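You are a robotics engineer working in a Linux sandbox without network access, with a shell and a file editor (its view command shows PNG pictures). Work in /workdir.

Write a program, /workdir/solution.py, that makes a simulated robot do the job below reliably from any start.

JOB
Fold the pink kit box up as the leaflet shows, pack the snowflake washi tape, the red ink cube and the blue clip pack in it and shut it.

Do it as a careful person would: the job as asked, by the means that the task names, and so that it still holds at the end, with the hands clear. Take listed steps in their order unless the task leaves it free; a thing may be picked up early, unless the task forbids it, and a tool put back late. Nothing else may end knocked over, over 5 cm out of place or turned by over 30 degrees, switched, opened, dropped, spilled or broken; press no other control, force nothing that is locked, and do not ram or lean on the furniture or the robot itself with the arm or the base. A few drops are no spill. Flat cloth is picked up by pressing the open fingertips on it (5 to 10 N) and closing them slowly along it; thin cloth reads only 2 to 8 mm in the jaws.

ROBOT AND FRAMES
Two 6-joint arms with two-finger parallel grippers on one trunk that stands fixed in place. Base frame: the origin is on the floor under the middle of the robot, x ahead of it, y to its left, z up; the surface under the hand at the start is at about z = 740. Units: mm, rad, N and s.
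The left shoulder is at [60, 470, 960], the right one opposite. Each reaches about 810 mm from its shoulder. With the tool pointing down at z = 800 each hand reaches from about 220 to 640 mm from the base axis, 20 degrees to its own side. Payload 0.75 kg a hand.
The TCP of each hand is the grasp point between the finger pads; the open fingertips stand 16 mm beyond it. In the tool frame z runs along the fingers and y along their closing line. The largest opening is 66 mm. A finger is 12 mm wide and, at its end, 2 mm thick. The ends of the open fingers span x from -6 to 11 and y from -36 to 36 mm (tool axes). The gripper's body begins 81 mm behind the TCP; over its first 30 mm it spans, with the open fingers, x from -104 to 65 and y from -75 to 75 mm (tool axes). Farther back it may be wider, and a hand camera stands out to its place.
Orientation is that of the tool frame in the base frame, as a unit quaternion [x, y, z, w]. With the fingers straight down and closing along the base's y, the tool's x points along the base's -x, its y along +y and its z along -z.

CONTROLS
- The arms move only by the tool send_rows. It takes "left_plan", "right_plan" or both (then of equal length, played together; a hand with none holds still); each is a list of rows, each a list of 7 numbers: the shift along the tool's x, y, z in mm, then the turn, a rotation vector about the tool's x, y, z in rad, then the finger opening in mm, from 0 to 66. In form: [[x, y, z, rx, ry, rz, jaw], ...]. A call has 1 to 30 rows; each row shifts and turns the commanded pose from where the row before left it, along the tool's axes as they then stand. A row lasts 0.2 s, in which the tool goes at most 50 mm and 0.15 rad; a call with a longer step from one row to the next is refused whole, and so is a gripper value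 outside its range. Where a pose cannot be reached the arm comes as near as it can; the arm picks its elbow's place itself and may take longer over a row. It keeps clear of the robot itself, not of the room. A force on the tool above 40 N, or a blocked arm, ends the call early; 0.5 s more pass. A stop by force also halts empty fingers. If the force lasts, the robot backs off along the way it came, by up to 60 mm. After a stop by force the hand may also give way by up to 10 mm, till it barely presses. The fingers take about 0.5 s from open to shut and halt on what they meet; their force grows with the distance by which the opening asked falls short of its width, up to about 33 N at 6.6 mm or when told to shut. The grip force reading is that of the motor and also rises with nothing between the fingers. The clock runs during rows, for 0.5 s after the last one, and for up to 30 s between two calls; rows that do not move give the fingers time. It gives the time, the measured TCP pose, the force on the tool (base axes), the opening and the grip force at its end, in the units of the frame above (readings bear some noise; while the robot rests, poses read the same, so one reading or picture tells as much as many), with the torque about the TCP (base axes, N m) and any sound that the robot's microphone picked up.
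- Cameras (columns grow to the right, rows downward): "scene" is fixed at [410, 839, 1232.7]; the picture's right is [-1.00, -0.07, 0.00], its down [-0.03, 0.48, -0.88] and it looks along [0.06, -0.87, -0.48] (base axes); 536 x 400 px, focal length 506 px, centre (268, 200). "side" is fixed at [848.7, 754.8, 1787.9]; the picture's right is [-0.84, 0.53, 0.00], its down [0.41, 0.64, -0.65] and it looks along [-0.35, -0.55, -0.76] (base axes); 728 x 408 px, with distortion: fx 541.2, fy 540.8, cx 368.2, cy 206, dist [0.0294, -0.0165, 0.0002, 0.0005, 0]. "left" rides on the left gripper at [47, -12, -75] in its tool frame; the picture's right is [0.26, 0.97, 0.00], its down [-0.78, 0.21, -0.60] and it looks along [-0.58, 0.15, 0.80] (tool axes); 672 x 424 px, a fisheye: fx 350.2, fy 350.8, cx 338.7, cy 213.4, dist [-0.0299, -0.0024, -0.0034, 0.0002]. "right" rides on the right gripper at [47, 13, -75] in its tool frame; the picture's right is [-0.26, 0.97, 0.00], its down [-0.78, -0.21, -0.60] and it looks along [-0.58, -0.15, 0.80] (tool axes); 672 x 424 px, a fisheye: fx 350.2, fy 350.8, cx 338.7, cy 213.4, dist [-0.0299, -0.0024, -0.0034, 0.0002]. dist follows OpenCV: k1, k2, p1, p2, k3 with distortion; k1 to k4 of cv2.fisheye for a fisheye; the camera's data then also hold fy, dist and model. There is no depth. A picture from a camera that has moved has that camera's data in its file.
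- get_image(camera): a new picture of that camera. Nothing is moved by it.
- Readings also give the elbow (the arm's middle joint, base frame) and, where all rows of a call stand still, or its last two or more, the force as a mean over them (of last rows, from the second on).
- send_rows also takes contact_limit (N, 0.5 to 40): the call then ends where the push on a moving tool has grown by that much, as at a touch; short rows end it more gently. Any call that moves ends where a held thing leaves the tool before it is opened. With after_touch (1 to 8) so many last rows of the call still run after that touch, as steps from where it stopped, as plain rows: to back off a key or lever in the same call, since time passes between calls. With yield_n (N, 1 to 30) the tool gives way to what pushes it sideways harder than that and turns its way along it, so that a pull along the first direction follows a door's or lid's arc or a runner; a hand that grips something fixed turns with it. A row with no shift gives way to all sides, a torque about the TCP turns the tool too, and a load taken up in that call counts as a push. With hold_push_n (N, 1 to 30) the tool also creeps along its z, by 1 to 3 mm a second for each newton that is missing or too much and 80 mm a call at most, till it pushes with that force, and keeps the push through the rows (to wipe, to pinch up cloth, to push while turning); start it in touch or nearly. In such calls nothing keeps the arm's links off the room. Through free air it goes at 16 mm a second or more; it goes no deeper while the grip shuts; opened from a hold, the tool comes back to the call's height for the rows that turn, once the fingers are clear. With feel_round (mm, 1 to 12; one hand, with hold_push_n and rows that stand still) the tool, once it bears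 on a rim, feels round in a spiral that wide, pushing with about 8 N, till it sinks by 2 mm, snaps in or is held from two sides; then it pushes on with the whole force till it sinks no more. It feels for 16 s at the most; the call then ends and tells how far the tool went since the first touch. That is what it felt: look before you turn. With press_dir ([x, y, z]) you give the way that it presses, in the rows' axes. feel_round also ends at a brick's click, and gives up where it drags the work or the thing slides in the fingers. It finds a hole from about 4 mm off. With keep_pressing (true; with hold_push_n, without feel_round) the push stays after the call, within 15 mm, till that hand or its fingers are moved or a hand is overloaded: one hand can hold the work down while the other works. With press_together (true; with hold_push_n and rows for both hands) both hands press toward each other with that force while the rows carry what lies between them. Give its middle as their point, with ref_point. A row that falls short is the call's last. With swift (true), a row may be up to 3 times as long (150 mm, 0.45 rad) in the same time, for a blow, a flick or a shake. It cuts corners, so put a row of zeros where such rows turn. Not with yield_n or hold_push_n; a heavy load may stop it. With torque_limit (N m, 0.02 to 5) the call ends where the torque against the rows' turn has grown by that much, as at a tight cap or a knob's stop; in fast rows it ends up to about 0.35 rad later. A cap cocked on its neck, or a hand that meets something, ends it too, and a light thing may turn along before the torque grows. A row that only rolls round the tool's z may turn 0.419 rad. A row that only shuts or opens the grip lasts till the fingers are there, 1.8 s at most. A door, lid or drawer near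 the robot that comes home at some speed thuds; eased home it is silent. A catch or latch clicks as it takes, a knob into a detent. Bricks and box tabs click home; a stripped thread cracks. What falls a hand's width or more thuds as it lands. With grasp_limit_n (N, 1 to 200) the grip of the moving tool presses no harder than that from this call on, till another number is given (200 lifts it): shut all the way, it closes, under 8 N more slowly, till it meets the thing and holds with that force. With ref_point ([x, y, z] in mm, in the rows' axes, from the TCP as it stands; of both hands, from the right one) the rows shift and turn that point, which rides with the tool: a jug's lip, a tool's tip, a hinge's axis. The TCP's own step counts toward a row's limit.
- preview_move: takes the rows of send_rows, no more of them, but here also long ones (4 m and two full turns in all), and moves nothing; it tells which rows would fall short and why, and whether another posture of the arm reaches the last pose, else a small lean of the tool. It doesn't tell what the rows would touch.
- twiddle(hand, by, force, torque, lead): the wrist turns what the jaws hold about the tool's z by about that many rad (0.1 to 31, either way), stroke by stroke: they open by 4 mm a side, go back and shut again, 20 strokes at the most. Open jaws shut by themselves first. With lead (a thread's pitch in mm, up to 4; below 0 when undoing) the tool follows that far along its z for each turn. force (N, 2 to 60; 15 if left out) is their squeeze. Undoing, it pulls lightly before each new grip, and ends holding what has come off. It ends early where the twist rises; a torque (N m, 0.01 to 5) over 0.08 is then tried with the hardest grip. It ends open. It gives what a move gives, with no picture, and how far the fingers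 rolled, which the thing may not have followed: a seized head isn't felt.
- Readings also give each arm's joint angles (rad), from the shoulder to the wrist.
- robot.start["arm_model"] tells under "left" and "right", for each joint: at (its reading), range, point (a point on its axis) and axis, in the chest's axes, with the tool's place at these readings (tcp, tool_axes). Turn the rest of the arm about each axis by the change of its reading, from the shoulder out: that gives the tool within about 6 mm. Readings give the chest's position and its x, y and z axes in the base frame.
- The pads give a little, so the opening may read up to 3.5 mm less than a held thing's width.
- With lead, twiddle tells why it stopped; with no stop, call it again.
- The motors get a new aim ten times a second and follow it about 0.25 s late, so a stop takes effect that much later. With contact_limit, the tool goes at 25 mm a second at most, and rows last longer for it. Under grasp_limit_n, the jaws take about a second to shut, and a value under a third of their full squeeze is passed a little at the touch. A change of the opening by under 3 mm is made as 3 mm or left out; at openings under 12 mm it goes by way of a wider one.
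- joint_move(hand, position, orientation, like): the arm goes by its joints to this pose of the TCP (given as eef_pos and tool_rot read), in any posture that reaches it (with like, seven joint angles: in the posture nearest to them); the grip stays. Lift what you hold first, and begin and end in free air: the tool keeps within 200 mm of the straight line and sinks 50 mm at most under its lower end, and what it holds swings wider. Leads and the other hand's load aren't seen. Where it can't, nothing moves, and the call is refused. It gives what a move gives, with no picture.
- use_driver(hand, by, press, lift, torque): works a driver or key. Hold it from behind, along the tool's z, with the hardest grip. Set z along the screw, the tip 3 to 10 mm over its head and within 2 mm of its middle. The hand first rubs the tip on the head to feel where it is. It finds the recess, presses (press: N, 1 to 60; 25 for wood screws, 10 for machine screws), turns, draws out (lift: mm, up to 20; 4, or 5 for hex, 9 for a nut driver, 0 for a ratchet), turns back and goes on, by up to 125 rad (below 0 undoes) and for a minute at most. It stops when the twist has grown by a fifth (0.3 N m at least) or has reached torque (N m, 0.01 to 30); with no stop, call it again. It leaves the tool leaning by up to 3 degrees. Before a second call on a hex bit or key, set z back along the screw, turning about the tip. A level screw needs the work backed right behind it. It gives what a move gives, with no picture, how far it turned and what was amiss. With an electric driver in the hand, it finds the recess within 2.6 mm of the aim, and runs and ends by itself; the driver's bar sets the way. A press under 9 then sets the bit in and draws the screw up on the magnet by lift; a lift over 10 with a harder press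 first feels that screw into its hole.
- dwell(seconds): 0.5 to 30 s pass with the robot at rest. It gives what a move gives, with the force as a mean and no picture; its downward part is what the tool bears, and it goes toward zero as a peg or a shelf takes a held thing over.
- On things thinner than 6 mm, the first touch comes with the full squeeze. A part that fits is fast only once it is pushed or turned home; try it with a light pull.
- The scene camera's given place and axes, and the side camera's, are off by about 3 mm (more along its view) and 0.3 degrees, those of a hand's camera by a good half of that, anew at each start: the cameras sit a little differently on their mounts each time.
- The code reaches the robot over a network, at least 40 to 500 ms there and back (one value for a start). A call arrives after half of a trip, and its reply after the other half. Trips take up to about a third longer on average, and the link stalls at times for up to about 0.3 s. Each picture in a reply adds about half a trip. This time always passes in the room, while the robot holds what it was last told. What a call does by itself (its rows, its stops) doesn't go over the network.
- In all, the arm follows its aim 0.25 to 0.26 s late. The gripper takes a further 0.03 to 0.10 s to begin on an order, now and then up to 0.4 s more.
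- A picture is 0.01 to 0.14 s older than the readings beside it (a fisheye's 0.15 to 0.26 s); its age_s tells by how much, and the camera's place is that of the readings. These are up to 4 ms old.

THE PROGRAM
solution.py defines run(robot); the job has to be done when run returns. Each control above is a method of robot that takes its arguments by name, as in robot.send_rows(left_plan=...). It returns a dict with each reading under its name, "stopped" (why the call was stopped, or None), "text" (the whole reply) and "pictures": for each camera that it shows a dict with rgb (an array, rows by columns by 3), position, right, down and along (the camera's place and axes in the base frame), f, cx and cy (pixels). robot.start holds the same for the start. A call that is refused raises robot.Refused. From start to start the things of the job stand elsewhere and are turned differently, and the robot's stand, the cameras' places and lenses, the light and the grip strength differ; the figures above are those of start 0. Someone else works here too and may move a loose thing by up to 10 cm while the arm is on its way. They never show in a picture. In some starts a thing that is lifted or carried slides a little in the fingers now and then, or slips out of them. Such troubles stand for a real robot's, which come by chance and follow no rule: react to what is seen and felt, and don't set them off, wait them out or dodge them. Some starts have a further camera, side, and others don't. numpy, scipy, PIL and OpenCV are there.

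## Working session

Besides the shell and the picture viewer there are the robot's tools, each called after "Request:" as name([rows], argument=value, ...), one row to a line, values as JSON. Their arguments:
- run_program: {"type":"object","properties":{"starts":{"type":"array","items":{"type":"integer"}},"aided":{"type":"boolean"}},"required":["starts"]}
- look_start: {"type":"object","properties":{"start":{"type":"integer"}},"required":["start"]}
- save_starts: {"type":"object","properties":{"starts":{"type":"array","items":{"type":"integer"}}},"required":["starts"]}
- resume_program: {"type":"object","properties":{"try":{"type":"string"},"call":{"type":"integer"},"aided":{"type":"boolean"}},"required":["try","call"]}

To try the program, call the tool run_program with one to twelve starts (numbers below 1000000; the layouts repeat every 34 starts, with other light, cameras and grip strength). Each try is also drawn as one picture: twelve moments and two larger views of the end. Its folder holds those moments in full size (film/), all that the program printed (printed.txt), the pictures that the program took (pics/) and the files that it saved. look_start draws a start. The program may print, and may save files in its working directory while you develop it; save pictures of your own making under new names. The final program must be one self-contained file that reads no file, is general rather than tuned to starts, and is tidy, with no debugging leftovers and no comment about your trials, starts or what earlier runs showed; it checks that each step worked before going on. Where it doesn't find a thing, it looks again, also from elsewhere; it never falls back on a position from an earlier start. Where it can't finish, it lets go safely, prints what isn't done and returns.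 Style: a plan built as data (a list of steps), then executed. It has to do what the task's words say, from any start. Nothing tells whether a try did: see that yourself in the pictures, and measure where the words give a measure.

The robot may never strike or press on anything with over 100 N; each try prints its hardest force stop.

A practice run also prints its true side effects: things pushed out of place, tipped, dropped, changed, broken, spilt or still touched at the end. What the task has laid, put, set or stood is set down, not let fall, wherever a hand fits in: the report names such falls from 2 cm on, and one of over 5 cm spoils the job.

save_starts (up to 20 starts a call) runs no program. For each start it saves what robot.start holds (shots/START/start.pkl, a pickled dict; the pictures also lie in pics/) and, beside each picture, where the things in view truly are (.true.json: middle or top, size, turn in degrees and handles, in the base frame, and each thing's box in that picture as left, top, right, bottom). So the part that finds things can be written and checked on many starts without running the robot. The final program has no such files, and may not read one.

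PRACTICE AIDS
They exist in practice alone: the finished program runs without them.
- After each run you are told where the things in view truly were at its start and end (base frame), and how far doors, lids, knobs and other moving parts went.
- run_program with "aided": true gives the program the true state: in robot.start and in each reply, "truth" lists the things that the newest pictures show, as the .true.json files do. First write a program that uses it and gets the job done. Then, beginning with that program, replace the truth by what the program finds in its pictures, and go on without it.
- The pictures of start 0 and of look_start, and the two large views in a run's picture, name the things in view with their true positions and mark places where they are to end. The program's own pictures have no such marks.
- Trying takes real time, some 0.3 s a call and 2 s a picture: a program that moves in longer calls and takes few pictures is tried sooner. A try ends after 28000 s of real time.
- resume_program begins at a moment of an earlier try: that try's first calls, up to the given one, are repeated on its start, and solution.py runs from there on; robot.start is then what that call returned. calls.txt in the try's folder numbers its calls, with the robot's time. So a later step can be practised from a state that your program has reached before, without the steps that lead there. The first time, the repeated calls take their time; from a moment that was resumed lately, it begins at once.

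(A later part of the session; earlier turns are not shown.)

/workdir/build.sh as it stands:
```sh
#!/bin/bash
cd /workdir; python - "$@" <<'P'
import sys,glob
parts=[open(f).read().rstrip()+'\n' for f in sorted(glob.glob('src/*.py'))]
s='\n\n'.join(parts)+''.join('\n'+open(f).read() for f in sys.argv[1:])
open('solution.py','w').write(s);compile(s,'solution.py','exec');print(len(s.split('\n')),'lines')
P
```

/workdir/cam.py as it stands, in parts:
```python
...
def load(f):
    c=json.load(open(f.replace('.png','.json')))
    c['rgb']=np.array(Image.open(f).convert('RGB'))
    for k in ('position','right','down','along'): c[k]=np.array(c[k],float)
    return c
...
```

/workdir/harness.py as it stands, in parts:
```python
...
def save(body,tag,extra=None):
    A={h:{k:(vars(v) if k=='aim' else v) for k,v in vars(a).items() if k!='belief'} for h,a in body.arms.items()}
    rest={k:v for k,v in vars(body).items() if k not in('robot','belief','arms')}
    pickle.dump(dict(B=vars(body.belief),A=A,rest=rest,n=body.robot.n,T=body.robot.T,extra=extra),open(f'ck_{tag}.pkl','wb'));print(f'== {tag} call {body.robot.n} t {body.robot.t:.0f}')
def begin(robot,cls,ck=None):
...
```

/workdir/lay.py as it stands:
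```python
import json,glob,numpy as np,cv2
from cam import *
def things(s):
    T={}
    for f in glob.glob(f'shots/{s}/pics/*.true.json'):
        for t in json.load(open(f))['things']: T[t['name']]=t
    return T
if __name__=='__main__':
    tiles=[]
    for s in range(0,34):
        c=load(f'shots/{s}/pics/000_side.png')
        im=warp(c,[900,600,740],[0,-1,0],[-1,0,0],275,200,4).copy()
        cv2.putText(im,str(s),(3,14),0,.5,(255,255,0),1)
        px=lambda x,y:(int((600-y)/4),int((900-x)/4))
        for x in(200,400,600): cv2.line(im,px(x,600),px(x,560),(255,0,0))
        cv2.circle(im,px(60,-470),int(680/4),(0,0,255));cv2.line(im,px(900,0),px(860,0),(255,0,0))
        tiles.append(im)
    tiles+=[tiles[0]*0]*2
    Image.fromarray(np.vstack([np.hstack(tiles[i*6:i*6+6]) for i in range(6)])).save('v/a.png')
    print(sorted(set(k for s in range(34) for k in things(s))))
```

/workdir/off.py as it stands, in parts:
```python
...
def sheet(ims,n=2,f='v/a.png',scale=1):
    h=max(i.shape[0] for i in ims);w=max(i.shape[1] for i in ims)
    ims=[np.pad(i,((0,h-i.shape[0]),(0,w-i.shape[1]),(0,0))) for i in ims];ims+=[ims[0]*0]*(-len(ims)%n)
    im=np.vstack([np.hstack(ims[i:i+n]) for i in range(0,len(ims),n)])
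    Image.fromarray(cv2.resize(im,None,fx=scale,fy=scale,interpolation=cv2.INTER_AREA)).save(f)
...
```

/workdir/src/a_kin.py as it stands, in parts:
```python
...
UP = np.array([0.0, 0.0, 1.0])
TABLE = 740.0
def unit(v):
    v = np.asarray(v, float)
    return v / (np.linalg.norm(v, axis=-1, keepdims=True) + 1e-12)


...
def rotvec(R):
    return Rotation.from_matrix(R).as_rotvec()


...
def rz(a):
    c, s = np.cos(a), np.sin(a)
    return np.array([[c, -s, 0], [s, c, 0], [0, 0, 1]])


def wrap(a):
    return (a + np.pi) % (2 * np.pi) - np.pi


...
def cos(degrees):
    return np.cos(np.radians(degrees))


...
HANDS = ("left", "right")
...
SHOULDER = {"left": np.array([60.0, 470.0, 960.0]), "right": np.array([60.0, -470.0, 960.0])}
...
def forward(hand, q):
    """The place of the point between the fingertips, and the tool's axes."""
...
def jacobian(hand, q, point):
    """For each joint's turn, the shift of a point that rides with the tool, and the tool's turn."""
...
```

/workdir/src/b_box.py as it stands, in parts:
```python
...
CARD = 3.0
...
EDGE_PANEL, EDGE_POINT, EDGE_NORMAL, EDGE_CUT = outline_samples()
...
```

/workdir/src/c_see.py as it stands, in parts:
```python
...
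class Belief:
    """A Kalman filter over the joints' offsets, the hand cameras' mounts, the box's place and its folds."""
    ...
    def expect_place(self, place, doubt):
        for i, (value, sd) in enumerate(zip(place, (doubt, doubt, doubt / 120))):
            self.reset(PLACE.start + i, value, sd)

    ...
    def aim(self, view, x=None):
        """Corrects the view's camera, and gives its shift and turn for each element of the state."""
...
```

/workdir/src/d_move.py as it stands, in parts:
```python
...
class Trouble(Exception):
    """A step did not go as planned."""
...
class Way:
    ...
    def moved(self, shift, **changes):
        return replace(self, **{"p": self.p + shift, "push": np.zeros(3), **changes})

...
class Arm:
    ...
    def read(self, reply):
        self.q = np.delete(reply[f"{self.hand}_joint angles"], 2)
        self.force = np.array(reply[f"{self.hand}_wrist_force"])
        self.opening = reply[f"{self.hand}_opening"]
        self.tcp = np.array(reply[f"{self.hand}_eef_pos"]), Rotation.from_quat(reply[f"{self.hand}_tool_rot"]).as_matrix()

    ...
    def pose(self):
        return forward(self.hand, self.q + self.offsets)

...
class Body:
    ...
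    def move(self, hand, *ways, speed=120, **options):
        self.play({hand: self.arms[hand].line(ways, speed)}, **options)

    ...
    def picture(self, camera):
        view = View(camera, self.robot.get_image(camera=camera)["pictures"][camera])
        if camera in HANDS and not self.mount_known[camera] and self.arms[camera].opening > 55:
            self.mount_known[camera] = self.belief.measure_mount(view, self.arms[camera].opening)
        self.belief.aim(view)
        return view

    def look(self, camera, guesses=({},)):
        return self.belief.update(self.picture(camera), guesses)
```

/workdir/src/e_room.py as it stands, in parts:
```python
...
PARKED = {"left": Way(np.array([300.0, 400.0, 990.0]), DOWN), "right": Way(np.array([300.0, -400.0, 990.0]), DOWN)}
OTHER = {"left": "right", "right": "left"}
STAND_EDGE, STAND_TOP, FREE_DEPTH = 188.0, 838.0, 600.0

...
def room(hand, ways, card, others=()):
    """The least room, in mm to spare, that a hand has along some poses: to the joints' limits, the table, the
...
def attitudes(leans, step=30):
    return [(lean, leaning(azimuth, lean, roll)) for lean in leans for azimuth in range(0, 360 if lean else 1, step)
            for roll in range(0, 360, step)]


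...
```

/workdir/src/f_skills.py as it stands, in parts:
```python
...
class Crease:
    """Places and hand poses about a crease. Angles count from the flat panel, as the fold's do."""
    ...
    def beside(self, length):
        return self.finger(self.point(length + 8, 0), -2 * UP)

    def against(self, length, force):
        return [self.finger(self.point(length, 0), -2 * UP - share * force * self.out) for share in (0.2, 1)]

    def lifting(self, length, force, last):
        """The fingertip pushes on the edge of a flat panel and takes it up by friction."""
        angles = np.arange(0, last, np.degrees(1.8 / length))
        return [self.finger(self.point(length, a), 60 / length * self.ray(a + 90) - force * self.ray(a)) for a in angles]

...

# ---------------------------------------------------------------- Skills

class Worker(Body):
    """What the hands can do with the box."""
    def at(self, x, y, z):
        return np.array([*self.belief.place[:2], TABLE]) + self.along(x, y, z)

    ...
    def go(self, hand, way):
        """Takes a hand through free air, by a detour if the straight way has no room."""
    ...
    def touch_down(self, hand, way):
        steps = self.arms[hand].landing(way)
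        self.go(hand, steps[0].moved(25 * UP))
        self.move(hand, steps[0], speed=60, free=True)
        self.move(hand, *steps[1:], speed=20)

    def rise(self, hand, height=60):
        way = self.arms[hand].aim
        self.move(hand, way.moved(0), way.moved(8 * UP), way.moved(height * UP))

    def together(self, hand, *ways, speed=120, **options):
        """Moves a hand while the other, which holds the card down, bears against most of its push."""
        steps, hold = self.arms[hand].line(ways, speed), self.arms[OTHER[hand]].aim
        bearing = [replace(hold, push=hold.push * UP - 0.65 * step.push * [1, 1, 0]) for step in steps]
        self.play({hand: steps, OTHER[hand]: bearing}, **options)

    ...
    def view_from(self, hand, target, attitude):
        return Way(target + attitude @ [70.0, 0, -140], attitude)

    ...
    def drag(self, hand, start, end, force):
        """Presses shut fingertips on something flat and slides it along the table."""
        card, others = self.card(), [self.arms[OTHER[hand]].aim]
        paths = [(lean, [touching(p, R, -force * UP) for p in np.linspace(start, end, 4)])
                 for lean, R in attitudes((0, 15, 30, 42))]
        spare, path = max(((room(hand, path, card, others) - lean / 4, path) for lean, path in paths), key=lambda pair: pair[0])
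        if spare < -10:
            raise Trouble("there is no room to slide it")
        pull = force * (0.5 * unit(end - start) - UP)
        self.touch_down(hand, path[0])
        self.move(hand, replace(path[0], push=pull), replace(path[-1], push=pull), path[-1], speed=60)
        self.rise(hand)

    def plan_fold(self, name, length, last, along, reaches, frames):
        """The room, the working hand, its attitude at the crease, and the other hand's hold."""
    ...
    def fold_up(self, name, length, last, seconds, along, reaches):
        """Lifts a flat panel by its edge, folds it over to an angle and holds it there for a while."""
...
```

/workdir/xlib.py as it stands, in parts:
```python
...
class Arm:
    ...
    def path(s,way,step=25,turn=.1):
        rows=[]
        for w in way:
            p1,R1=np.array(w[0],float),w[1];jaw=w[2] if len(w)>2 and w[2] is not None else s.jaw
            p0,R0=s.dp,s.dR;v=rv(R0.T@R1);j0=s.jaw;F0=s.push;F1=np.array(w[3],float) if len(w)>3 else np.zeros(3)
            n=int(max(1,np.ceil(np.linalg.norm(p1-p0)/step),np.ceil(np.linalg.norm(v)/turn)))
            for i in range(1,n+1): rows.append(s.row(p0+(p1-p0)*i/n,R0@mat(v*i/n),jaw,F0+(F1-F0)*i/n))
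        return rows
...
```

```bash
cd /workdir
python - <<'E'
s=open('src/f_skills.py').read()
a=s.index('# ---------------------------------------------------------------- Skills')
s=s[:a]+'''# Where to press on a flat panel to tow the blank, and how little the blank then swings round (a radius of gyration).
TOW_SPOTS = {"base": (0, 0, 600), "inner wall": (0, -142, 280), "lid": (0, 175, 400),
             "left front ear": (-100, -90, 135), "right front ear": (100, -90, 135),
             "left lid wing": (-92, 188, 150), "right lid wing": (92, 188, 150)}


def towed(place, spot, shifts):
    """The blank's places along the way when it is towed at a spot by each of some shifts."""
    point, arm = complex(*spot[:2]), complex(spot[0], spot[1] - 40)
    start, yaw = complex(*place[:2]) + point * np.exp(1j * place[2]), np.full(len(shifts), place[2])
    places = []
    for share in np.linspace(0.1, 1, 10):
        yaw = yaw + (np.conj(arm * np.exp(1j * yaw)) * shifts / 10).imag / (abs(arm) ** 2 + spot[2] ** 2)
        centre = start + share * shifts - point * np.exp(1j * yaw)
        places.append(np.c_[centre.real, centre.imag, yaw])
    return np.array(places)


'''+s[a:]
s=s.replace('''        pull = force * (0.5 * unit(end - start) - UP)
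        self.touch_down(hand, path[0])
        self.move(hand, replace(path[0], push=pull), replace(path[-1], push=pull), path[-1], speed=60)
        self.rise(hand)
''','''        pull, last = force * (0.5 * unit(end - start) - UP), replace(path[-1], p=path[-1].p + 6 * unit(end - start))
        self.touch_down(hand, path[0])
        self.move(hand, replace(path[0], push=pull), replace(last, push=pull), last, speed=60)
        self.rise(hand)

    def survey(self, hand, target, guesses=({},)):
        """Looks at a part of the box with a hand's camera, from the roomiest side."""
        card, others, now = self.card(), [self.arms[OTHER[hand]].aim], self.arms[hand].aim
        ways = [(self.view_from(hand, target, R), lean) for lean, R in attitudes((0, 20, 40), 45)]
        score = lambda way, lean: min(room(hand, [way], card, others), 12) - lean / 10 - np.linalg.norm(rotvec(now.R.T @ way.R))
        self.go(hand, max(ways, key=lambda pair: score(*pair))[0])
        return self.look(hand, guesses)

    def plan_tow(self, goal):
        """The hand, the spot and the shift that bring the box nearest to a goal, and where it will then be."""
        place, frames, plans = self.belief.place, self.belief.frames(), []
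        points = np.concatenate([EDGE_POINT[EDGE_PANEL == i][::5] @ R.T + t for i, (R, t) in enumerate(frames.values())])
        outline = (points[:, 0] + 1j * points[:, 1] - complex(*place[:2])) * np.exp(-1j * place[2])
        far = max(FAR_EDGE, points[:, 0].max() + 8)
        grid = np.linspace(-1, 1, 41) * abs(np.linspace(-1, 1, 41)) * 260
        shifts = (grid[:, None] + 1j * grid).ravel()
        for name, spot in TOW_SPOTS.items():
            start = frames[name][0] @ [*spot[:2], CARD / 2] + frames[name][1]
            if frames[name][0][2, 2] < cos(6) or start[2] > TABLE + 9 or start[0] < TABLE_EDGE:
                continue
            places = towed(place, spot, shifts)
            swept = (places[..., 0] + 1j * places[..., 1])[1::4, :, None] + np.exp(1j * places[1::4, :, 2:]) * outline
            miss = np.hypot(np.linalg.norm(places[-1, :, :2] - goal[:2], axis=1), 500 * wrap(places[-1, :, 2] - goal[2]))
            beyond = np.max([swept.real - far, STAND_EDGE + 4 - swept.real, BOARD_LINE + 8 - swept.imag], 0).max((0, 2))
            ends = start + np.c_[shifts.real, shifts.imag, 0 * miss]
            for hand in HANDS:
                reach = np.maximum(*(np.linalg.norm((p - SHOULDER[hand])[..., :2], axis=-1) for p in (start, ends)))
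                cost = miss + 20 * np.maximum(beyond, 0) + 20 * np.maximum(reach - 660, 0) + reach / 50
                cost += 20 * np.maximum(TABLE_EDGE + 10 - ends[:, 0], 0)
                i = cost.argmin()
                plans.append((cost[i], hand, start, ends[i], places[-1, i]))
        return min(plans, key=lambda plan: plan[0])[1:]

    def bring_box(self, x, y, yaw):
        """Slides the box to a place."""
        goal = np.array([x, y, np.radians(yaw)])
        for _ in range(12):
            miss = self.belief.place - goal
            if np.hypot(*miss[:2]) < 14 and abs(wrap(miss[2])) < np.radians(5):
                return
            hand, start, end, place = self.plan_tow(goal)
            self.go(OTHER[hand], PARKED[OTHER[hand]])
            self.drag(hand, start, end, 12)
            self.belief.expect_place(place, 8 + np.linalg.norm(end - start) / 10)
            self.look(self.fixed_cameras[0])
            self.survey(hand, 0.5 * end + 0.5 * self.at(0, 0, 0))
        raise Trouble("the box would not slide to its place")
''')
open('src/f_skills.py','w').write(s)
s=open('src/e_room.py').read()
s=s.replace("STAND_EDGE, STAND_TOP, FREE_DEPTH = 188.0, 838.0, 600.0","STAND_EDGE, STAND_TOP, TABLE_EDGE, FAR_EDGE, FREE_DEPTH, BOARD_LINE = 188.0, 838.0, 240.0, 570.0, 600.0, -180.0")
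open('src/e_room.py','w').write(s)
E
cat > t13.py <<'E'
from off import *
from lay import things
w=Worker.__new__(Worker);goal=np.array([435,60,0.])
for s in range(34):
    b=things(s)['pink kit box'];w.belief=B=Belief({});B.expect_place([*b['centre'][:2],np.radians(b['yaw'])],1);o=f"{s} {B.place*[1,1,57.3]//1}";t=time.time()
    for k in range(10):
        m=B.place-goal
        if np.hypot(*m[:2])<14 and abs(wrap(m[2]))<np.radians(5): break
        h,a,e,p=w.plan_tow(goal);B.expect_place(p,1);o+=f" {h[0]}{np.linalg.norm(e-a):.0f}:{np.degrees(p[2]):.0f}"
    print(o,'FAIL' if k==9 else '')
print(time.time()-t)
E
python t13.py
```

```text
0 [431. 146. -52.] l240:-3 r55:0 
1 [ 335.   33. -112.] l262:-67 l268:-14 l77:0 
2 [395. 121. -88.] l335:-31 l276:-14 r67:0 
3 [454. 199.  15.] l148:0 
4 [379. 106. -44.] l199:-3 l45:-0 
5 [327. 109. -49.] r211:-5 r42:0 
6 [466.  82. -34.] l172:-1 l23:-1 
7 [376. 136. -70.] l240:-21 l114:0 
8 [445. 199.   0.] l147:0 
9 [ 387.  214. -104.] r282:-52 r211:-9 l114:1 r23:0 
10 [ 389.  211. -101.] l268:-47 l238:-3 l99:0 l17:-0 
11 [384. 164. -57.] l276:-1 l36:-0 
12 [406. 151. -41.] l199:-0 
13 [465. 305. 142.] l212:99 l247:57 l265:5 r111:2 l17:0 
14 [406. 180. -29.] l152:1 l40:0 
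15 [510. 273. -19.] l225:2 l52:0 
16 [392. 213. -64.] l272:-9 l53:-0 
17 [330. 228. -71.] r276:-19 l102:0 
18 [441. 252. -64.] l262:-11 l79:-0 
19 [411. 219.   7.] l168:3 l53:1 
20 [377. 192. -85.] l261:-32 r138:-3 l24:0 
21 [405. 166. -87.] l265:-33 r150:-3 l24:0 
22 [438. 266. -60.] l263:-7 l82:0 
23 [341. 197. -98.] l272:-47 l263:3 l77:1 
24 [441. 134.   0.] l79:0 
25 [371. 280. -91.] l290:-42 l218:-2 l85:0 l16:-0 
26 [446. 233.  32.] l227:1 l32:1 
27 [465.  80.  15.] r79:0 l24:0 
28 [410. 116. -33.] l160:0 l24:0 
29 [396. 140. -17.] l117:-1 l34:-1 
30 [436. 112. -22.] l122:1 l17:-0 
31 [326. 165. -86.] r282:-32 l166:-1 r19:0 
32 [ 379.  259. -107.] l282:-54 l282:-3 l117:1 
33 [ 430.  293. -100.] l276:-44 l204:-2 l26:0 
0.2682352066040039
```

```bash
cd /workdir; cat > x4.py <<'E'
def run(robot):
    b=begin(robot,Worker,'/workdir/runs/026_start29/ck_tow.pkl');B=b.belief;T=b.robot.T
    AUTO[0]=False
    b.bring_box(435,60,0);save(b,'s1')
    AUTO[0]=True
    b.fold_up('left side',47.3,140,8,0,(90,110,125));save(b,'a')
    AUTO[0]=False
    b.bring_box(355,60,5);save(b,'s2')
    AUTO[0]=True
    b.fold_up('right side',47.3,140,8,0,(90,110,125));save(b,'b')
E
./build.sh harness.py x4.py
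```

```text
1047 lines
```

Request:
resume_program(try="026_start29", call=42, aided=true)

```text
start 29: the program ran to its end; ended at 367 s after 132 calls; force stops 0; side effects: kb board was pushed out of place; picture: runs/027_start29/film.png
truly, at the start (base frame, mm): pink kit box middle [396.0, 140.0, 741.0], turned -16.0 degrees; snowflake washi tape middle [475.0, -236.0, 757.0], turned -97.0 degrees; pink kit box inside top [396.0, 142.0, 743.0], turned -16.0 degrees; red ink cube middle [400.0, -213.0, 757.0], turned 71.0 degrees; blue clip pack middle [336.0, -166.0, 757.0], turned 57.0 degrees; goods board middle [403.0, -205.0, 744.0], turned 63.0 degrees; pink kit box front wall middle [371.0, 53.0, 741.0], turned to -0.0 degrees (shut 90.0, open 0.0); pink kit box left front ear middle [275.0, 78.0, 741.0], turned to -0.0 degrees (shut 90.0, open 0.0); pink kit box wall top middle [364.0, 27.0, 741.0], turned to -0.0 degrees (shut 90.0, open 0.0); pink kit box inner wall middle [357.0, 2.0, 741.0], turned to 0.0 degrees (shut 90.0, open 0.0); pink kit box left side middle [299.0, 167.0, 741.0], turned to -0.0 degrees (shut 90.0, open 0.0); pink kit box right front ear middle [467.0, 24.0, 741.0], turned to -0.0 degrees (shut 90.0, open 0.0); pink kit box back wall middle [420.0, 227.0, 741.0], turned to -0.0 degrees (shut 90.0, open 0.0); pink kit box right side middle [492.0, 113.0, 741.0], turned to -0.0 degrees (shut 90.0, open 0.0); pink kit box left back ear middle [324.0, 254.0, 741.0], turned to 0.0 degrees (shut 90.0, open 0.0); pink kit box right back ear middle [516.0, 200.0, 741.0], turned to 0.0 degrees (shut 90.0, open 0.0)
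truly, at the end (base frame, mm): pink kit box middle [349.0, 59.0, 742.0], turned 5.0 degrees; snowflake washi tape middle [475.0, -318.0, 757.0], turned -93.0 degrees; pink kit box inside top [349.0, 61.0, 743.0], turned 5.0 degrees; red ink cube middle [399.0, -295.0, 757.0], turned 74.0 degrees; blue clip pack middle [332.0, -254.0, 757.0], turned 61.0 degrees; pink kit box left side middle [249.0, 50.0, 742.0], turned to 0.1 degrees (shut 90.0, open 0.0); pink kit box right side middle [430.0, 67.0, 765.0], turned to 79.3 degrees (shut 90.0, open 0.0); pink kit box front wall middle [358.0, -31.0, 742.0], turned to 0.0 degrees (shut 90.0, open 0.0); pink kit box left front ear middle [258.0, -42.0, 742.0], turned to 0.0 degrees (shut 90.0, open 0.0); pink kit box right back ear middle [422.0, 156.0, 765.0], turned to -0.4 degrees (shut 90.0, open 0.0); pink kit box back wall middle [341.0, 149.0, 742.0], turned to -0.0 degrees (shut 90.0, open 0.0); pink kit box wall top middle [360.0, -58.0, 742.0], turned to -0.0 degrees (shut 90.0, open 0.0); pink kit box left back ear middle [241.0, 139.0, 742.0], turned to 0.0 degrees (shut 90.0, open 0.0); pink kit box right front ear middle [438.0, -25.0, 765.0], turned to -0.4 degrees (shut 90.0, open 0.0); pink kit box inner wall middle [362.0, -84.0, 742.0], turned to 0.0 degrees (shut 90.0, open 0.0); pink kit box lid middle [333.0, 234.0, 742.0], turned to -0.0 degrees (shut 90.0, open 0.0)
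truly, parts that move: pink kit box front wall turns from 90 (shut) to 0 (open) degrees: -0 at the start, -0 to -0 on the way, 0 at the end; pink kit box left front ear turns from 90 (shut) to 0 (open) degrees: -0 at the start, -0 to -0 on the way, 0 at the end; pink kit box wall top turns from 90 (shut) to 0 (open) degrees: -0 at the start, -0.1 to -0 on the way, -0 at the end; pink kit box inner wall turns from 90 (shut) to 0 (open) degrees: 0 at the start, 0 to 0.1 on the way, 0 at the end; pink kit box left side turns from 90 (shut) to 0 (open) degrees: -0 at the start, -0 to 0.6 on the way, 0.1 at the end; pink kit box right front ear turns from 90 (shut) to 0 (open) degrees: -0 at the start, -0.4 to -0 on the way, -0.4 at the end; pink kit box back wall turns from 90 (shut) to 0 (open) degrees: -0 at the start, -0 to -0 on the way, -0 at the end; pink kit box right side turns from 90 (shut) to 0 (open) degrees: -0 at the start, -0 to 134.4 on the way, 79.3 at the end
  62.6  -2.5] 
109 touch_dow:828 r 439,60,-2  |@-114,1,9 e -1,1,2 F 2,-2,6 o39.6
110 fold_up:949 r 439,60,-2  |@-102,-0,9 e 3,-0,3 F -13,0,5 o41.8
111 fold_up:951 r 439,60,-2  |@-54,-27,24 e 38,-27,-13 F 0,-1,-2 o40.1
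112 fold_up:952 r 439,60,-2  |@-108,-0,32 e -4,-0,-6 F 2,5,-1 o40.1
113 fold_up:960 r 439,60,-2  |@-112,-2,89 e -2,-2,-7 F 0,-0,-2 o40.1
   look 114 right ok (89, 115) [437.   62.6  -2.5] 
115 fold_up:962 l 439,60,-2  |@31,1,56 e -3,2,-9 F 0,1,-2 o0.0
== a call 115 t 236
   look 122 scene ok (199, 204) [376.9  61.3   7.5] 
   look 124 left ok (207, 207) [376.1  59.8   7.6] 
   look 131 scene ok (166, 169) [354.   61.9   4.1] 
   look 133 right ok (109, 108) [349.   61.5   3.6] 
== s2 call 133 t 275
   plan 10 left (0, -1, 76, 40, 25) [ 0.   0.7 -0.7]
138 touch_dow:828 r 351,58,4  |@-48,1,7 e 1,1,1 F 2,3,23 o0.0
   look 139 left ok (106, 109) [347.6  61.    3.9] 
142 touch_dow:828 l 351,58,4  |@114,-3,9 e 1,-3,2 F 3,-0,10 o39.4
143 fold_up:949 l 351,58,4  |@105,-1,10 e 0,-1,3 F 11,0,4 o40.8
144 fold_up:951 l 350,58,4  |@61,-12,22 e -35,-12,-15 F 2,-3,-2 o39.6
145 fold_up:952 l 350,58,4  |@109,2,36 e 1,2,-1 F -4,2,1 o39.6
146 fold_up:960 l 350,58,4  |@113,1,92 e -1,1,-5 F 0,0,-1 o39.6
   look 147 left ok (111, 111) [347.3  61.1   4. ] 
150 touch_dow:828 l 350,58,4  |@116,-2,9 e 3,-2,2 F 2,-0,8 o39.1
151 fold_up:949 l 350,58,4  |@104,-1,8 e -1,-1,1 F 7,3,6 o40.6
152 fold_up:951 l 350,58,5 rs=1 |@60,-13,24 e -34,-13,-13 F 3,-4,-2 o39.6
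153 fold_up:952 l 350,58,5  |@108,0,38 e 1,0,1 F -4,2,1 o39.6
154 fold_up:960 l 350,58,5  |@112,-1,95 e 0,-1,-2 F -0,0,-1 o39.6
   look 155 left ok (111, 119) [347.1  61.1   4.1] 
158 touch_dow:828 l 350,58,5  |@114,-2,9 e 1,-2,2 F 0,0,5 o39.8
159 fold_up:949 l 350,58,5  |@104,-0,9 e -1,-0,2 F 10,0,6 o40.6
160 fold_up:951 l 349,59,5 rs=33 |@96,2,33 e 1,2,-4 F 12,-4,0 o41.0
161 fold_up:952 l 349,59,5 rs=12 |@106,0,36 e -1,0,-1 F -3,2,1 o39.6
162 fold_up:960 l 349,59,5  |@111,-0,93 e -1,-0,-4 F 0,-0,-2 o39.6
   look 163 left ok (101, 110) [346.8  61.1   4.2] 
166 touch_dow:828 l 349,59,5  |@116,-2,9 e 3,-2,2 F 1,-1,5 o39.6
167 fold_up:955 l 349,59,5  |@104,-1,9 e 0,-1,2 F 7,2,6 o40.1
169 fold_up:956 l 349,59,5 rs=134 |@35,-2,34 e 3,-2,3 F 3,-2,2 o39.8
171 fold_up:959 l 349,59,5 rs=79 |@76,-2,111 e 3,-2,-1 F 0,-1,-1 o39.6
172 fold_up:960 l 349,59,5  |@117,-1,99 e 4,-1,2 F -3,4,1 o39.6
   look 173 left ok (104, 102) [346.6  61.    4.2] 
174 fold_up:962 r 349,59,5  |@-47,2,64 e -1,1,-1 F 1,2,-2 o0.0
== b call 174 t 367
```

```bash
cd /workdir; sed -n 1,26p runs/027_start29/printed.txt | cut -c1-130; grep -c . runs/027_start29/printed.txt; grep -E "fold_up:949|fold_up:951" runs/027_start29/printed.txt | cut -c1-110 | head -12; python - <<'E'
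from off import *
ims=[np.array(Image.open(f)) for f in ['runs/027_start29/ov_114_right.jpg','runs/027_start29/ov_147_left.jpg']];sheet(ims)
E
```

```text
   look 49 scene ok (247, 258) [396.5  53.3  -7.6] 
   look 51 left ok (245, 243) [388.8  53.1  -7.4] 
   look 58 scene ok (266, 274) [440.7  65.2  -2.4] 
   look 60 right ok (248, 248) [436.9  62.5  -2.5] 
== s1 call 60 t 131
   plan 8 right (0, -1, 76, 40, 25) [-0.2 -0.4 -0.9]
65 touch_dow:828 l 440,59,-3  |@34,-2,6 e 0,-2,0 F 1,-2,26 o0.0
   look 66 right ok (88, 116) [437.1  62.5  -2.5] 
69 touch_dow:828 r 440,59,-3  |@-115,3,9 e -2,3,2 F -0,1,5 o39.8
70 fold_up:949 r 440,59,-3  |@-102,-0,9 e 3,-0,2 F -11,-1,3 o41.3
71 fold_up:951 r 440,59,-3  |@-54,-26,25 e 38,-26,-13 F -1,-0,-3 o40.1
72 fold_up:952 r 440,59,-3  |@-105,-0,32 e -0,-0,-5 F 2,4,-3 o40.1
73 fold_up:960 r 440,59,-3  |@-110,-2,92 e -0,-2,-5 F 1,-1,-2 o40.1
   look 74 right ok (90, 115) [437.1  62.5  -2.5] 
77 touch_dow:828 r 440,60,-3  |@-113,2,9 e 0,2,2 F 1,-0,5 o39.6
78 fold_up:949 r 440,60,-2  |@-103,-0,9 e 2,-0,2 F -12,-2,2 o41.5
79 fold_up:951 r 439,60,-2  |@-54,-24,27 e 39,-24,-10 F 0,1,-2 o40.1
80 fold_up:952 r 439,60,-2  |@-106,2,33 e -1,2,-4 F 1,3,-2 o40.1
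81 fold_up:960 r 439,60,-2  |@-111,-1,91 e -0,-1,-6 F 0,-0,-2 o40.1
   look 82 right ok (90, 115) [437.1  62.5  -2.5] 
85 touch_dow:828 r 439,60,-2  |@-113,1,9 e -1,1,2 F -0,-1,6 o39.6
86 fold_up:949 r 439,60,-2  |@-103,-1,9 e 2,-1,2 F -12,-2,4 o41.3
87 fold_up:951 r 439,60,-2  |@-56,-26,25 e 38,-26,-12 F 0,-0,-3 o40.1
88 fold_up:952 r 439,60,-2  |@-108,1,32 e -3,1,-5 F 1,3,-2 o40.1
89 fold_up:960 r 439,60,-2  |@-112,-2,91 e -1,-2,-6 F 1,-1,-2 o40.1
   look 90 right ok (89, 114) [437.   62.6  -2.5] 
80
70 fold_up:949 r 440,59,-3  |@-102,-0,9 e 3,-0,2 F -11,-1,3 o41.3
71 fold_up:951 r 440,59,-3  |@-54,-26,25 e 38,-26,-13 F -1,-0,-3 o40.1
78 fold_up:949 r 440,60,-2  |@-103,-0,9 e 2,-0,2 F -12,-2,2 o41.5
79 fold_up:951 r 439,60,-2  |@-54,-24,27 e 39,-24,-10 F 0,1,-2 o40.1
86 fold_up:949 r 439,60,-2  |@-103,-1,9 e 2,-1,2 F -12,-2,4 o41.3
87 fold_up:951 r 439,60,-2  |@-56,-26,25 e 38,-26,-12 F 0,-0,-3 o40.1
94 fold_up:949 r 439,60,-2  |@-103,-1,9 e 2,-1,2 F -12,-3,4 o41.3
95 fold_up:951 r 439,60,-2  |@-56,-26,24 e 37,-26,-13 F -0,-1,-2 o40.1
102 fold_up:949 r 439,60,-2  |@-103,-1,8 e 2,-1,2 F -12,-2,3 o41.3
103 fold_up:951 r 439,60,-2  |@-55,-27,24 e 39,-27,-13 F -0,-0,-2 o40.1
110 fold_up:949 r 439,60,-2  |@-102,-0,9 e 3,-0,3 F -13,0,5 o41.8
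111 fold_up:951 r 439,60,-2  |@-54,-27,24 e 38,-27,-13 F 0,-1,-2 o40.1
```

View /workdir/v/a.png

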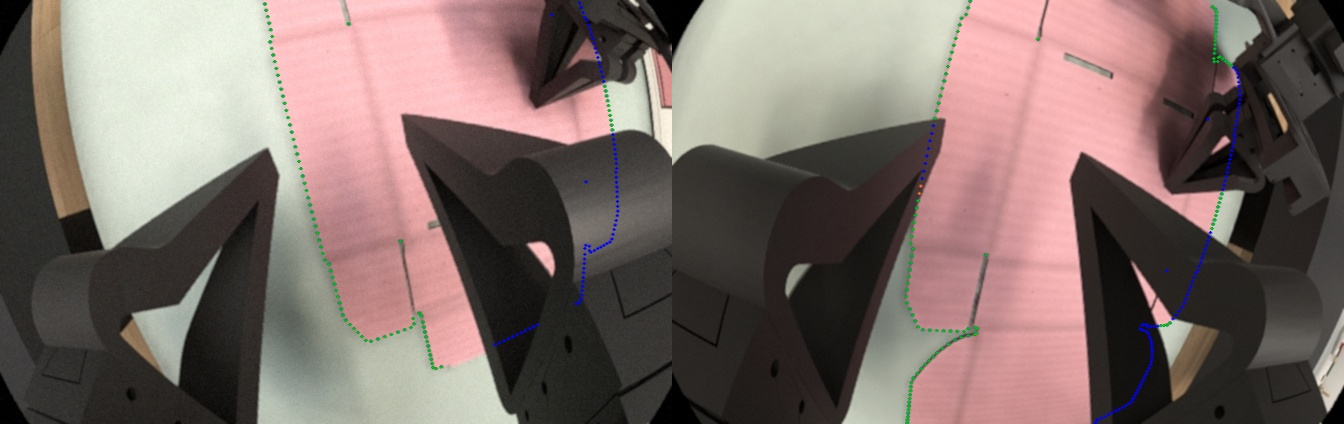

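```bash
cd /workdir
cat > x4.py <<'E'
def run(robot):
    b=begin(robot,Worker,'/workdir/runs/027_start29/ck_s1.pkl');B=b.belief;T=b.robot.T
    AUTO[0]=False;name='left side';L=47.3
    spare,hand,att,hold=b.plan_fold(name,L,140,0,(90,110,125),B.frames());arm=b.arms[hand]
    b.go('left',PARKED['left']);b.go(hand,Crease(B.frames(),name,*att).beside(L).moved(90*UP));b.touch_down('left',replace(hold,push=-30*UP));b.look(hand)
    save(b,'h',att)
    def st(): 
        R=rz(B.place[2]);e=R.T@(arm.pose[0]-arm.aim.p);F=R.T@arm.force
        return f"{T[name]['now']:.1f} e{e[0]:.0f},{e[1]:.0f},{e[2]:.1f} F{F[0]:.0f},{F[1]:.0f},{F[2]:.0f}"
    for tilt,force in((25,6),(25,10),(25,16),(0,6),(0,10)):
        c=Crease(B.frames(),name,*att[:4],tilt)
        b.go(hand,c.beside(L).moved(40*UP));b.touch_down(hand,c.beside(L));o=[st()]
        b.together(hand,*c.against(L,force),speed=20);o.append(st())
        c.origin+=c.out*np.clip((arm.pose[0]-arm.aim.p)@c.out,-6,6)
        for i,w in enumerate(c.lifting(L,force,11.5)):
            b.together(hand,w);o.append(st())
            if i==1: b.picture(hand)
            if T[name]['now']>9 or (arm.pose[0]-arm.aim.p)@c.out<-10: break
        print(tilt,force,' | '.join(o))
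        b.together(hand,arm.aim.moved(12*c.out),speed=50)
E
./build.sh harness.py x4.py
```

```text
1057 lines
```

Request:
resume_program(try="027_start29", call=60, aided=true)

```text
start 29: the program ran to its end; ended at 228 s after 71 calls; force stops 0; side effects: kb board was pushed out of place; kit box is still touched; picture: runs/028_start29/film.png
truly, at the start (base frame, mm): pink kit box middle [396.0, 140.0, 741.0], turned -16.0 degrees; snowflake washi tape middle [475.0, -236.0, 757.0], turned -97.0 degrees; pink kit box inside top [396.0, 142.0, 743.0], turned -16.0 degrees; red ink cube middle [400.0, -213.0, 757.0], turned 71.0 degrees; blue clip pack middle [336.0, -166.0, 757.0], turned 57.0 degrees; goods board middle [403.0, -205.0, 744.0], turned 63.0 degrees; pink kit box front wall middle [371.0, 53.0, 741.0], turned to -0.0 degrees (shut 90.0, open 0.0); pink kit box left front ear middle [275.0, 78.0, 741.0], turned to -0.0 degrees (shut 90.0, open 0.0); pink kit box wall top middle [364.0, 27.0, 741.0], turned to -0.0 degrees (shut 90.0, open 0.0); pink kit box inner wall middle [357.0, 2.0, 741.0], turned to 0.0 degrees (shut 90.0, open 0.0); pink kit box left side middle [299.0, 167.0, 741.0], turned to -0.0 degrees (shut 90.0, open 0.0); pink kit box right front ear middle [467.0, 24.0, 741.0], turned to -0.0 degrees (shut 90.0, open 0.0); pink kit box back wall middle [420.0, 227.0, 741.0], turned to -0.0 degrees (shut 90.0, open 0.0); pink kit box right side middle [492.0, 113.0, 741.0], turned to -0.0 degrees (shut 90.0, open 0.0); pink kit box left back ear middle [324.0, 254.0, 741.0], turned to 0.0 degrees (shut 90.0, open 0.0); pink kit box right back ear middle [516.0, 200.0, 741.0], turned to 0.0 degrees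 (shut 90.0, open 0.0)
truly, at the end (base frame, mm): pink kit box middle [440.0, 60.0, 741.0], turned -2.0 degrees; snowflake washi tape middle [475.0, -318.0, 757.0], turned -93.0 degrees; pink kit box inside top [440.0, 62.0, 743.0], turned -2.0 degrees; red ink cube middle [399.0, -295.0, 757.0], turned 74.0 degrees; blue clip pack middle [332.0, -254.0, 757.0], turned 61.0 degrees; pink kit box left side middle [340.0, 64.0, 742.0], turned to 1.2 degrees (shut 90.0, open 0.0); pink kit box right side middle [540.0, 56.0, 742.0], turned to 0.0 degrees (shut 90.0, open 0.0); pink kit box back wall middle [444.0, 150.0, 742.0], turned to 0.0 degrees (shut 90.0, open 0.0); pink kit box left front ear middle [337.0, -28.0, 742.0], turned to 0.0 degrees (shut 90.0, open 0.0); pink kit box left back ear middle [344.0, 153.0, 742.0], turned to 0.0 degrees (shut 90.0, open 0.0); pink kit box right back ear middle [544.0, 146.0, 742.0], turned to 0.0 degrees (shut 90.0, open 0.0); pink kit box front wall middle [437.0, -30.0, 742.0], turned to 0.0 degrees (shut 90.0, open 0.0); pink kit box right front ear middle [537.0, -36.0, 742.0], turned to 0.0 degrees (shut 90.0, open 0.0); pink kit box wall top middle [436.0, -57.0, 742.0], turned to -0.0 degrees (shut 90.0, open 0.0); pink kit box inner wall middle [435.0, -84.0, 742.0], turned to 0.0 degrees (shut 90.0, open 0.0); pink kit box lid middle [447.0, 235.0, 742.0], turned to -0.0 degrees (shut 90.0, open 0.0)
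truly, parts that move: pink kit box front wall turns from 90 (shut) to 0 (open) degrees: -0 at the start, -0 to -0 on the way, 0 at the end; pink kit box left front ear turns from 90 (shut) to 0 (open) degrees: -0 at the start, -0 to -0 on the way, 0 at the end; pink kit box wall top turns from 90 (shut) to 0 (open) degrees: -0 at the start, -0 to -0 on the way, -0 at the end; pink kit box inner wall turns from 90 (shut) to 0 (open) degrees: 0 at the start, 0 to 0.1 on the way, 0 at the end; pink kit box left side turns from 90 (shut) to 0 (open) degrees: -0 at the start, -0 to 4.6 on the way, 1.2 at the end; pink kit box right front ear turns from 90 (shut) to 0 (open) degrees: -0 at the start, -0 to -0 on the way, 0 at the end; pink kit box back wall turns from 90 (shut) to 0 (open) degrees: -0 at the start, -0 to -0 on the way, 0 at the end; pink kit box right side turns from 90 (shut) to 0 (open) degrees: -0 at the start, -0 to -0 on the way, 0 at the end
   look 66 right ok (89, 114) [437.1  62.5  -2.5] 
== h call 66 t 146
25 6 0.0 e-2,2,1.5 F0,-1,5 | 0.0 e2,-0,1.6 F-7,-2,4 | 0.0 e1,-1,1.6 F-10,-5,2 | 0.0 e1,-1,-0.2 F-8,1,-2 | 0.2 e1,-1,-2.0 F-8,1,-2 | 0.4 e0,-1,-3.8 F-6,5,-4 | 0.6 e0,-2,-5.2 F-4,3,-2 | 1.0 e-0,-2,-7.2 F-5,4,-3
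25 10 1.3 e1,2,2.2 F-1,0,7 | 1.2 e3,-1,2.0 F-11,-1,2 | 1.2 e-0,-0,2.1 F-13,-4,2 | 1.2 e-0,0,0.3 F-11,1,-2 | 1.4 e1,-0,-1.5 F-11,3,-3 | 1.6 e1,-0,-3.3 F-10,5,-3 | 2.8 e0,-1,-4.6 F-10,6,-3 | 4.6 e-0,-2,-5.1 F-9,4,-4
25 16 1.0 e0,0,1.6 F-1,-2,6 | 0.8 e3,-1,2.1 F-19,-3,3 | 0.7 e-0,-1,1.6 F-20,-7,5 | 1.0 e-0,-1,0.3 F-19,0,-2 | 1.3 e-1,-1,-1.7 F-18,3,-3 | 1.5 e-1,-1,-3.5 F-17,3,-1 | 1.7 e-1,-1,-5.3 F-16,5,-3 | 2.4 e-1,-1,-5.9 F-16,7,-4
0 6 0.8 e0,2,1.3 F-2,-2,3 | 0.7 e2,0,0.5 F-7,-1,4 | 0.7 e0,1,1.0 F-11,-8,2 | 0.7 e0,1,-0.9 F-7,3,1 | 0.8 e-0,1,-3.3 F-8,2,-3 | 1.7 e-0,1,-3.9 F-7,3,-4 | 3.7 e-0,1,-3.3 F-7,3,-3 | 4.4 e-0,1,-5.1 F-8,3,-4
0 10 0.7 e2,0,0.5 F-1,-1,5 | 0.7 e2,-1,0.9 F-14,-5,4 | 0.7 e0,-1,0.6 F-13,-3,4 | 0.8 e1,-1,-1.2 F-12,0,-1 | 1.2 e0,-1,-3.2 F-11,2,-2 | 1.7 e0,-1,-3.2 F-11,3,-2 | 2.2 e0,-1,-5.0 F-11,4,-3 | 2.8 e-0,-1,-6.8 F-10,4,-4
```

```bash
cd /workdir; cat > t14.py <<'E'
from off import *
np.set_printoptions(precision=1)
J=pickle.load(open('runs/027_start29/joints.pkl','rb'))
for h in HANDS:
    rows=[];last=None
    for n,hh,qc,q,s,F,Tq,push,lag in J:
        if hh!=h: continue
        if last is not None and abs(qc-last).max()<1e-9: continue
        last=qc;p,R=forward(h,q)
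        if np.any(push) or p[2]<765: continue
        g=jacobian(h,q,p-166*R[:,2])[2]/1000
        rows.append((n,(qc-q)*1000,s,g,q))
    print(h,len(rows));print(lag.T*1000)
    for j in range(6):
        for sg in(1,-1):
            d=np.array([(r[1][j],r[3][j]) for r in rows if r[2][j]*sg>.95])
            print(' j',j,sg,len(d),'mean %.1f sd %.1f'%(d[:,0].mean(),d[:,0].std()),' '.join(f"{a:.0f}@{b:.2f}" for a,b in d[np.argsort(d[:,1])][::max(1,len(d)//7)]) if j in(1,2,3,4) else '')
J=pickle.load(open('runs/028_start29/joints.pkl','rb'))
for n,hh,qc,q,s,F,Tq,push,lag in J:
    if hh=='right' and 69<=n<=79: print(n,(qc-q)*1000,s,(q*1000)%1000,F)
E
python t14.py
```

```text
left 24
[[  0.   59.2  21.7 415.1 158.9   0. ]
 [  5.4  10.7   5.9  -0.1   2.    4.2]
 [ -3.6  12.4 -12.   -8.4   2.6   1.1]]
 j 0 1 6 mean 7.7 sd 1.8 
 j 0 -1 17 mean -0.4 sd 2.8 
 j 1 1 10 mean -8.9 sd 2.4 -11@-0.57 -11@-0.55 -12@-0.55 -10@-0.54 -9@-0.54 -5@-0.54 -7@-0.54 -10@-0.54 -9@-0.54 -5@-0.54
 j 1 -1 14 mean -27.4 sd 8.4 -40@-0.56 -37@-0.54 -36@-0.52 -25@-0.37 -28@-0.36 -20@-0.28 -17@-0.25
 j 2 1 8 mean -1.0 sd 3.9 -0@-0.29 -1@-0.29 2@-0.29 3@-0.27 -2@-0.27 -5@-0.27 -8@-0.27 3@-0.16
 j 2 -1 16 mean -17.2 sd 5.4 -13@-0.29 -18@-0.29 -20@-0.29 -16@-0.28 -18@-0.27 -20@-0.27 -16@-0.26 -10@-0.21
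 j 3 1 6 mean 2.8 sd 2.6 7@0.02 1@0.02 1@0.02 1@0.02 2@0.02 6@0.03
 j 3 -1 14 mean -1.4 sd 2.6 -4@-0.00 -2@0.00 -2@0.00 -3@0.02 1@0.02 2@0.02 -4@0.02
 j 4 1 16 mean 1.3 sd 4.0 4@-0.00 0@-0.00 3@-0.00 0@-0.00 2@0.00 -1@0.00 -1@0.00 -8@0.00
 j 4 -1 7 mean -5.0 sd 3.5 -4@-0.00 -4@-0.00 -3@-0.00 -1@-0.00 -12@-0.00 -4@0.00 -9@0.00
 j 5 1 15 mean 8.5 sd 3.4 
 j 5 -1 8 mean 2.9 sd 5.2 
right 30
[[  0.   59.2  21.7 415.1 158.9   0. ]
 [  5.4  10.7   5.9  -0.1   2.    4.2]
 [ -3.6  12.4 -12.   -8.4   2.6   1.1]]
 j 0 1 25 mean 3.1 sd 2.0 
 j 0 -1 4 mean -7.2 sd 2.6 
 j 1 1 10 mean -9.0 sd 2.6 -11@-0.56 -12@-0.52 -10@-0.52 -11@-0.52 -9@-0.52 -10@-0.52 -9@-0.52 -3@-0.51 -10@-0.50 -6@-0.48
 j 1 -1 20 mean -33.3 sd 11.1 -44@-0.53 -42@-0.52 -36@-0.52 -37@-0.52 -37@-0.52 -38@-0.52 -37@-0.52 -32@-0.52 -30@-0.48 -9@-0.25
 j 2 1 17 mean -2.5 sd 4.8 -5@-0.29 -9@-0.29 -2@-0.27 3@-0.27 5@-0.27 -5@-0.27 -1@-0.27 -3@-0.27 -11@-0.25
 j 2 -1 13 mean -17.8 sd 4.2 -16@-0.30 -16@-0.29 -18@-0.29 -14@-0.29 -18@-0.29 -17@-0.29 -17@-0.29 -21@-0.29 -9@-0.27 -28@-0.26 -21@-0.26 -16@-0.25 -21@-0.24
 j 3 1 5 mean 0.7 sd 1.1 2@0.00 2@0.00 -0@0.00 -0@0.00 0@0.02
 j 3 -1 15 mean -0.1 sd 3.1 1@-0.00 5@-0.00 -1@-0.00 -5@-0.00 -1@0.00 -5@0.00 4@0.00 -4@0.02
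 j 4 1 14 mean 2.7 sd 2.7 6@-0.03 4@-0.03 1@-0.03 8@0.00 4@0.00 5@0.00 3@0.00
 j 4 -1 16 mean -4.3 sd 2.8 -4@-0.03 -3@-0.03 -3@-0.03 -11@-0.03 -7@-0.03 -5@-0.03 -4@-0.03 2@0.00
 j 5 1 26 mean 2.3 sd 5.1 
 j 5 -1 4 mean -5.2 sd 6.1 
69 [  0.2  -8.3 -14.7   2.3  -2.1  -2.3] [ 0.7  1.  -1.  -1.  -1.   1. ] [124. 810. 433. 888. 401. 833.] [-0.6 -3.1  1.4]
70 [ 0.2 -3.2 -0.9 -2.   2.2 -6.1] [ 0.7  1.   0.7 -1.   0.1  0.5] [124. 815. 431. 899. 407. 824.] [ 0.1 -0.7  5.1]
71 [-48.   -7.3 -10.9 -13.7  -5.6   2.6] [-1.   0.8 -1.  -0.2  0.6 -0.9] [103. 824. 410. 921. 422. 780.] [-7.  -1.5  3.7]
72 [-48.9 -12.2 -16.7  -8.4 -11.2  -2.4] [-1.   0.8 -1.   1.   1.  -1. ] [101. 824. 408. 921. 428. 780.] [-10.1  -4.7   2.2]
73 [-49.2 -32.9 -14.1  -7.2  -7.7  -3. ] [-1.  -1.  -0.7  1.   1.  -1. ] [101. 824. 408. 920. 428. 780.] [-8.   1.3 -1.5]
75 [-49.6 -36.2 -12.3  -6.7  -4.1  -5.8] [-1.  -1.  -0.5  1.   1.  -1. ] [101. 824. 408. 920. 428. 782.] [-7.7  1.3 -1.9]
76 [-52.  -39.5 -11.1  -4.1  -0.4  -6.9] [-1.  -1.  -0.3  1.   1.  -1. ] [103. 824. 408. 918. 428. 782.] [-5.9  5.2 -3.6]
77 [-50.5 -40.6 -10.8 -10.4  -4.6  -8.2] [-1.  -1.  -0.3  1.   1.  -1. ] [101. 822. 408. 925. 436. 782.] [-3.5  3.4 -2.3]
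78 [-51.  -43.6 -11.2  -9.5  -2.8  -9.7] [-1.  -1.  -0.4  1.   1.  -1. ] [101. 822. 408. 925. 438. 782.] [-4.8  4.1 -2.7]
79 [  7.2 -38.8   4.7 -14.6 -10.2  18.8] [ 1. -1.  1. -1. -1.  1.] [122. 806. 431. 911. 429. 805.] [ 2.3  4.8 -2.6]
```

```bash
cd /workdir; cat > t14.py <<'E'
from off import *
np.set_printoptions(precision=1)
D={h:[] for h in HANDS};C=[]
for f in sorted(glob.glob('runs/*/joints.pkl')):
    last={}
    for row in pickle.load(open(f,'rb')):
        n,h,qc,q,s,F,Tq,push=row[:8]
        if h in last and abs(qc-last[h]).max()<1e-9: continue
        first=h not in last;last[h]=qc;p,R=forward(h,q)
        if first: continue
        g=jacobian(h,q,p-166*R[:,2])[2]/1000
        if np.any(push): C.append((h,(qc-q)*1000,s,g,q,F,push));continue
        if p[2]>765 and abs(qc-q).max()<.06: D[h].append(((qc-q)*1000,s,g,F,q))
for h in HANDS:
    L,S,G,F,Q=map(np.array,zip(*D[h]))
    for j in range(6):
        k=abs(S[:,j])>.95;X=np.c_[G[k,j],S[k,j],S[k,j]*abs(G[k,j]),np.ones(k.sum())];y=L[k,j]
        w=np.ones(len(y))
        for _ in range(10):
            c=np.linalg.solve(X.T@(X*w[:,None])+np.diag([1e-4,1e-3,1e-3 if j<3 else 1e-2,1e-1]),X.T@(w*y));r=y-X@c;w=1/(1+(r/3)**2)
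        print(h,j,k.sum(),c,'mad %.1f sd %.1f'%(np.median(abs(r)),r.std()),'g',G[k,j].min().round(2),G[k,j].max().round(2))
# reading torque against lag in free air
for h in HANDS:
    L,S,G,F,Q=map(np.array,zip(*D[h]))
    tau=np.array([jacobian(h,q,forward(h,q)[0])[:3].T@f/1000 for q,f in zip(Q,F)])
    for j in range(3):
        k=abs(S[:,j])>.95;print(h,j,'reading torque Nm by sense',[(tau[k&(S[:,j]*s>0),j].mean().round(2),tau[k&(S[:,j]*s>0),j].std().round(2)) for s in(1,-1)])
E
python t14.py
```

```text
left 0 72 [0.  4.4 0.  2. ] mad 1.7 sd 3.0 g 0.0 0.0
left 1 76 [45.5  3.4 19.9  0.2] mad 1.8 sd 6.4 g -0.57 -0.23
left 2 72 [40.7  1.  28.7  3.3] mad 2.6 sd 7.3 g -0.29 -0.16
left 3 61 [83.9  2.   1.4 -1.4] mad 2.8 sd 4.8 g -0.02 0.03
left 4 73 [ 6.4  2.   8.1 -0.5] mad 2.6 sd 8.2 g -0.01 0.04
left 5 71 [151.4   5.6   0.8   2.9] mad 3.5 sd 6.8 g -0.0 0.0
right 0 59 [ 0.   4.7  0.  -0.8] mad 1.7 sd 5.5 g 0.0 0.0
right 1 68 [54.3 -2.4 31.5  4.6] mad 1.7 sd 7.5 g -0.6 -0.25
right 2 63 [ 28.6  13.4 -25.   -1.2] mad 3.2 sd 8.2 g -0.31 -0.21
right 3 58 [17.2  1.8 20.   0. ] mad 3.2 sd 6.3 g -0.02 0.02
right 4 67 [53.3  3.2 -4.5 -0.5] mad 2.4 sd 4.8 g -0.03 0.01
right 5 67 [-25.2   4.4   0.8  -0.2] mad 3.9 sd 7.2 g -0.0 0.0
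left 0 reading torque Nm by sense [(np.float64(-0.0), np.float64(0.33)), (np.float64(0.1), np.float64(0.33))]
left 1 reading torque Nm by sense [(np.float64(-0.19), np.float64(0.76)), (np.float64(0.48), np.float64(0.47))]
left 2 reading torque Nm by sense [(np.float64(-0.71), np.float64(0.34)), (np.float64(0.66), np.float64(0.45))]
right 0 reading torque Nm by sense [(np.float64(-0.09), np.float64(0.33)), (np.float64(0.07), np.float64(0.35))]
right 1 reading torque Nm by sense [(np.float64(-0.16), np.float64(0.59)), (np.float64(0.57), np.float64(0.44))]
right 2 reading torque Nm by sense [(np.float64(-0.57), np.float64(0.43)), (np.float64(0.79), np.float64(0.44))]
```

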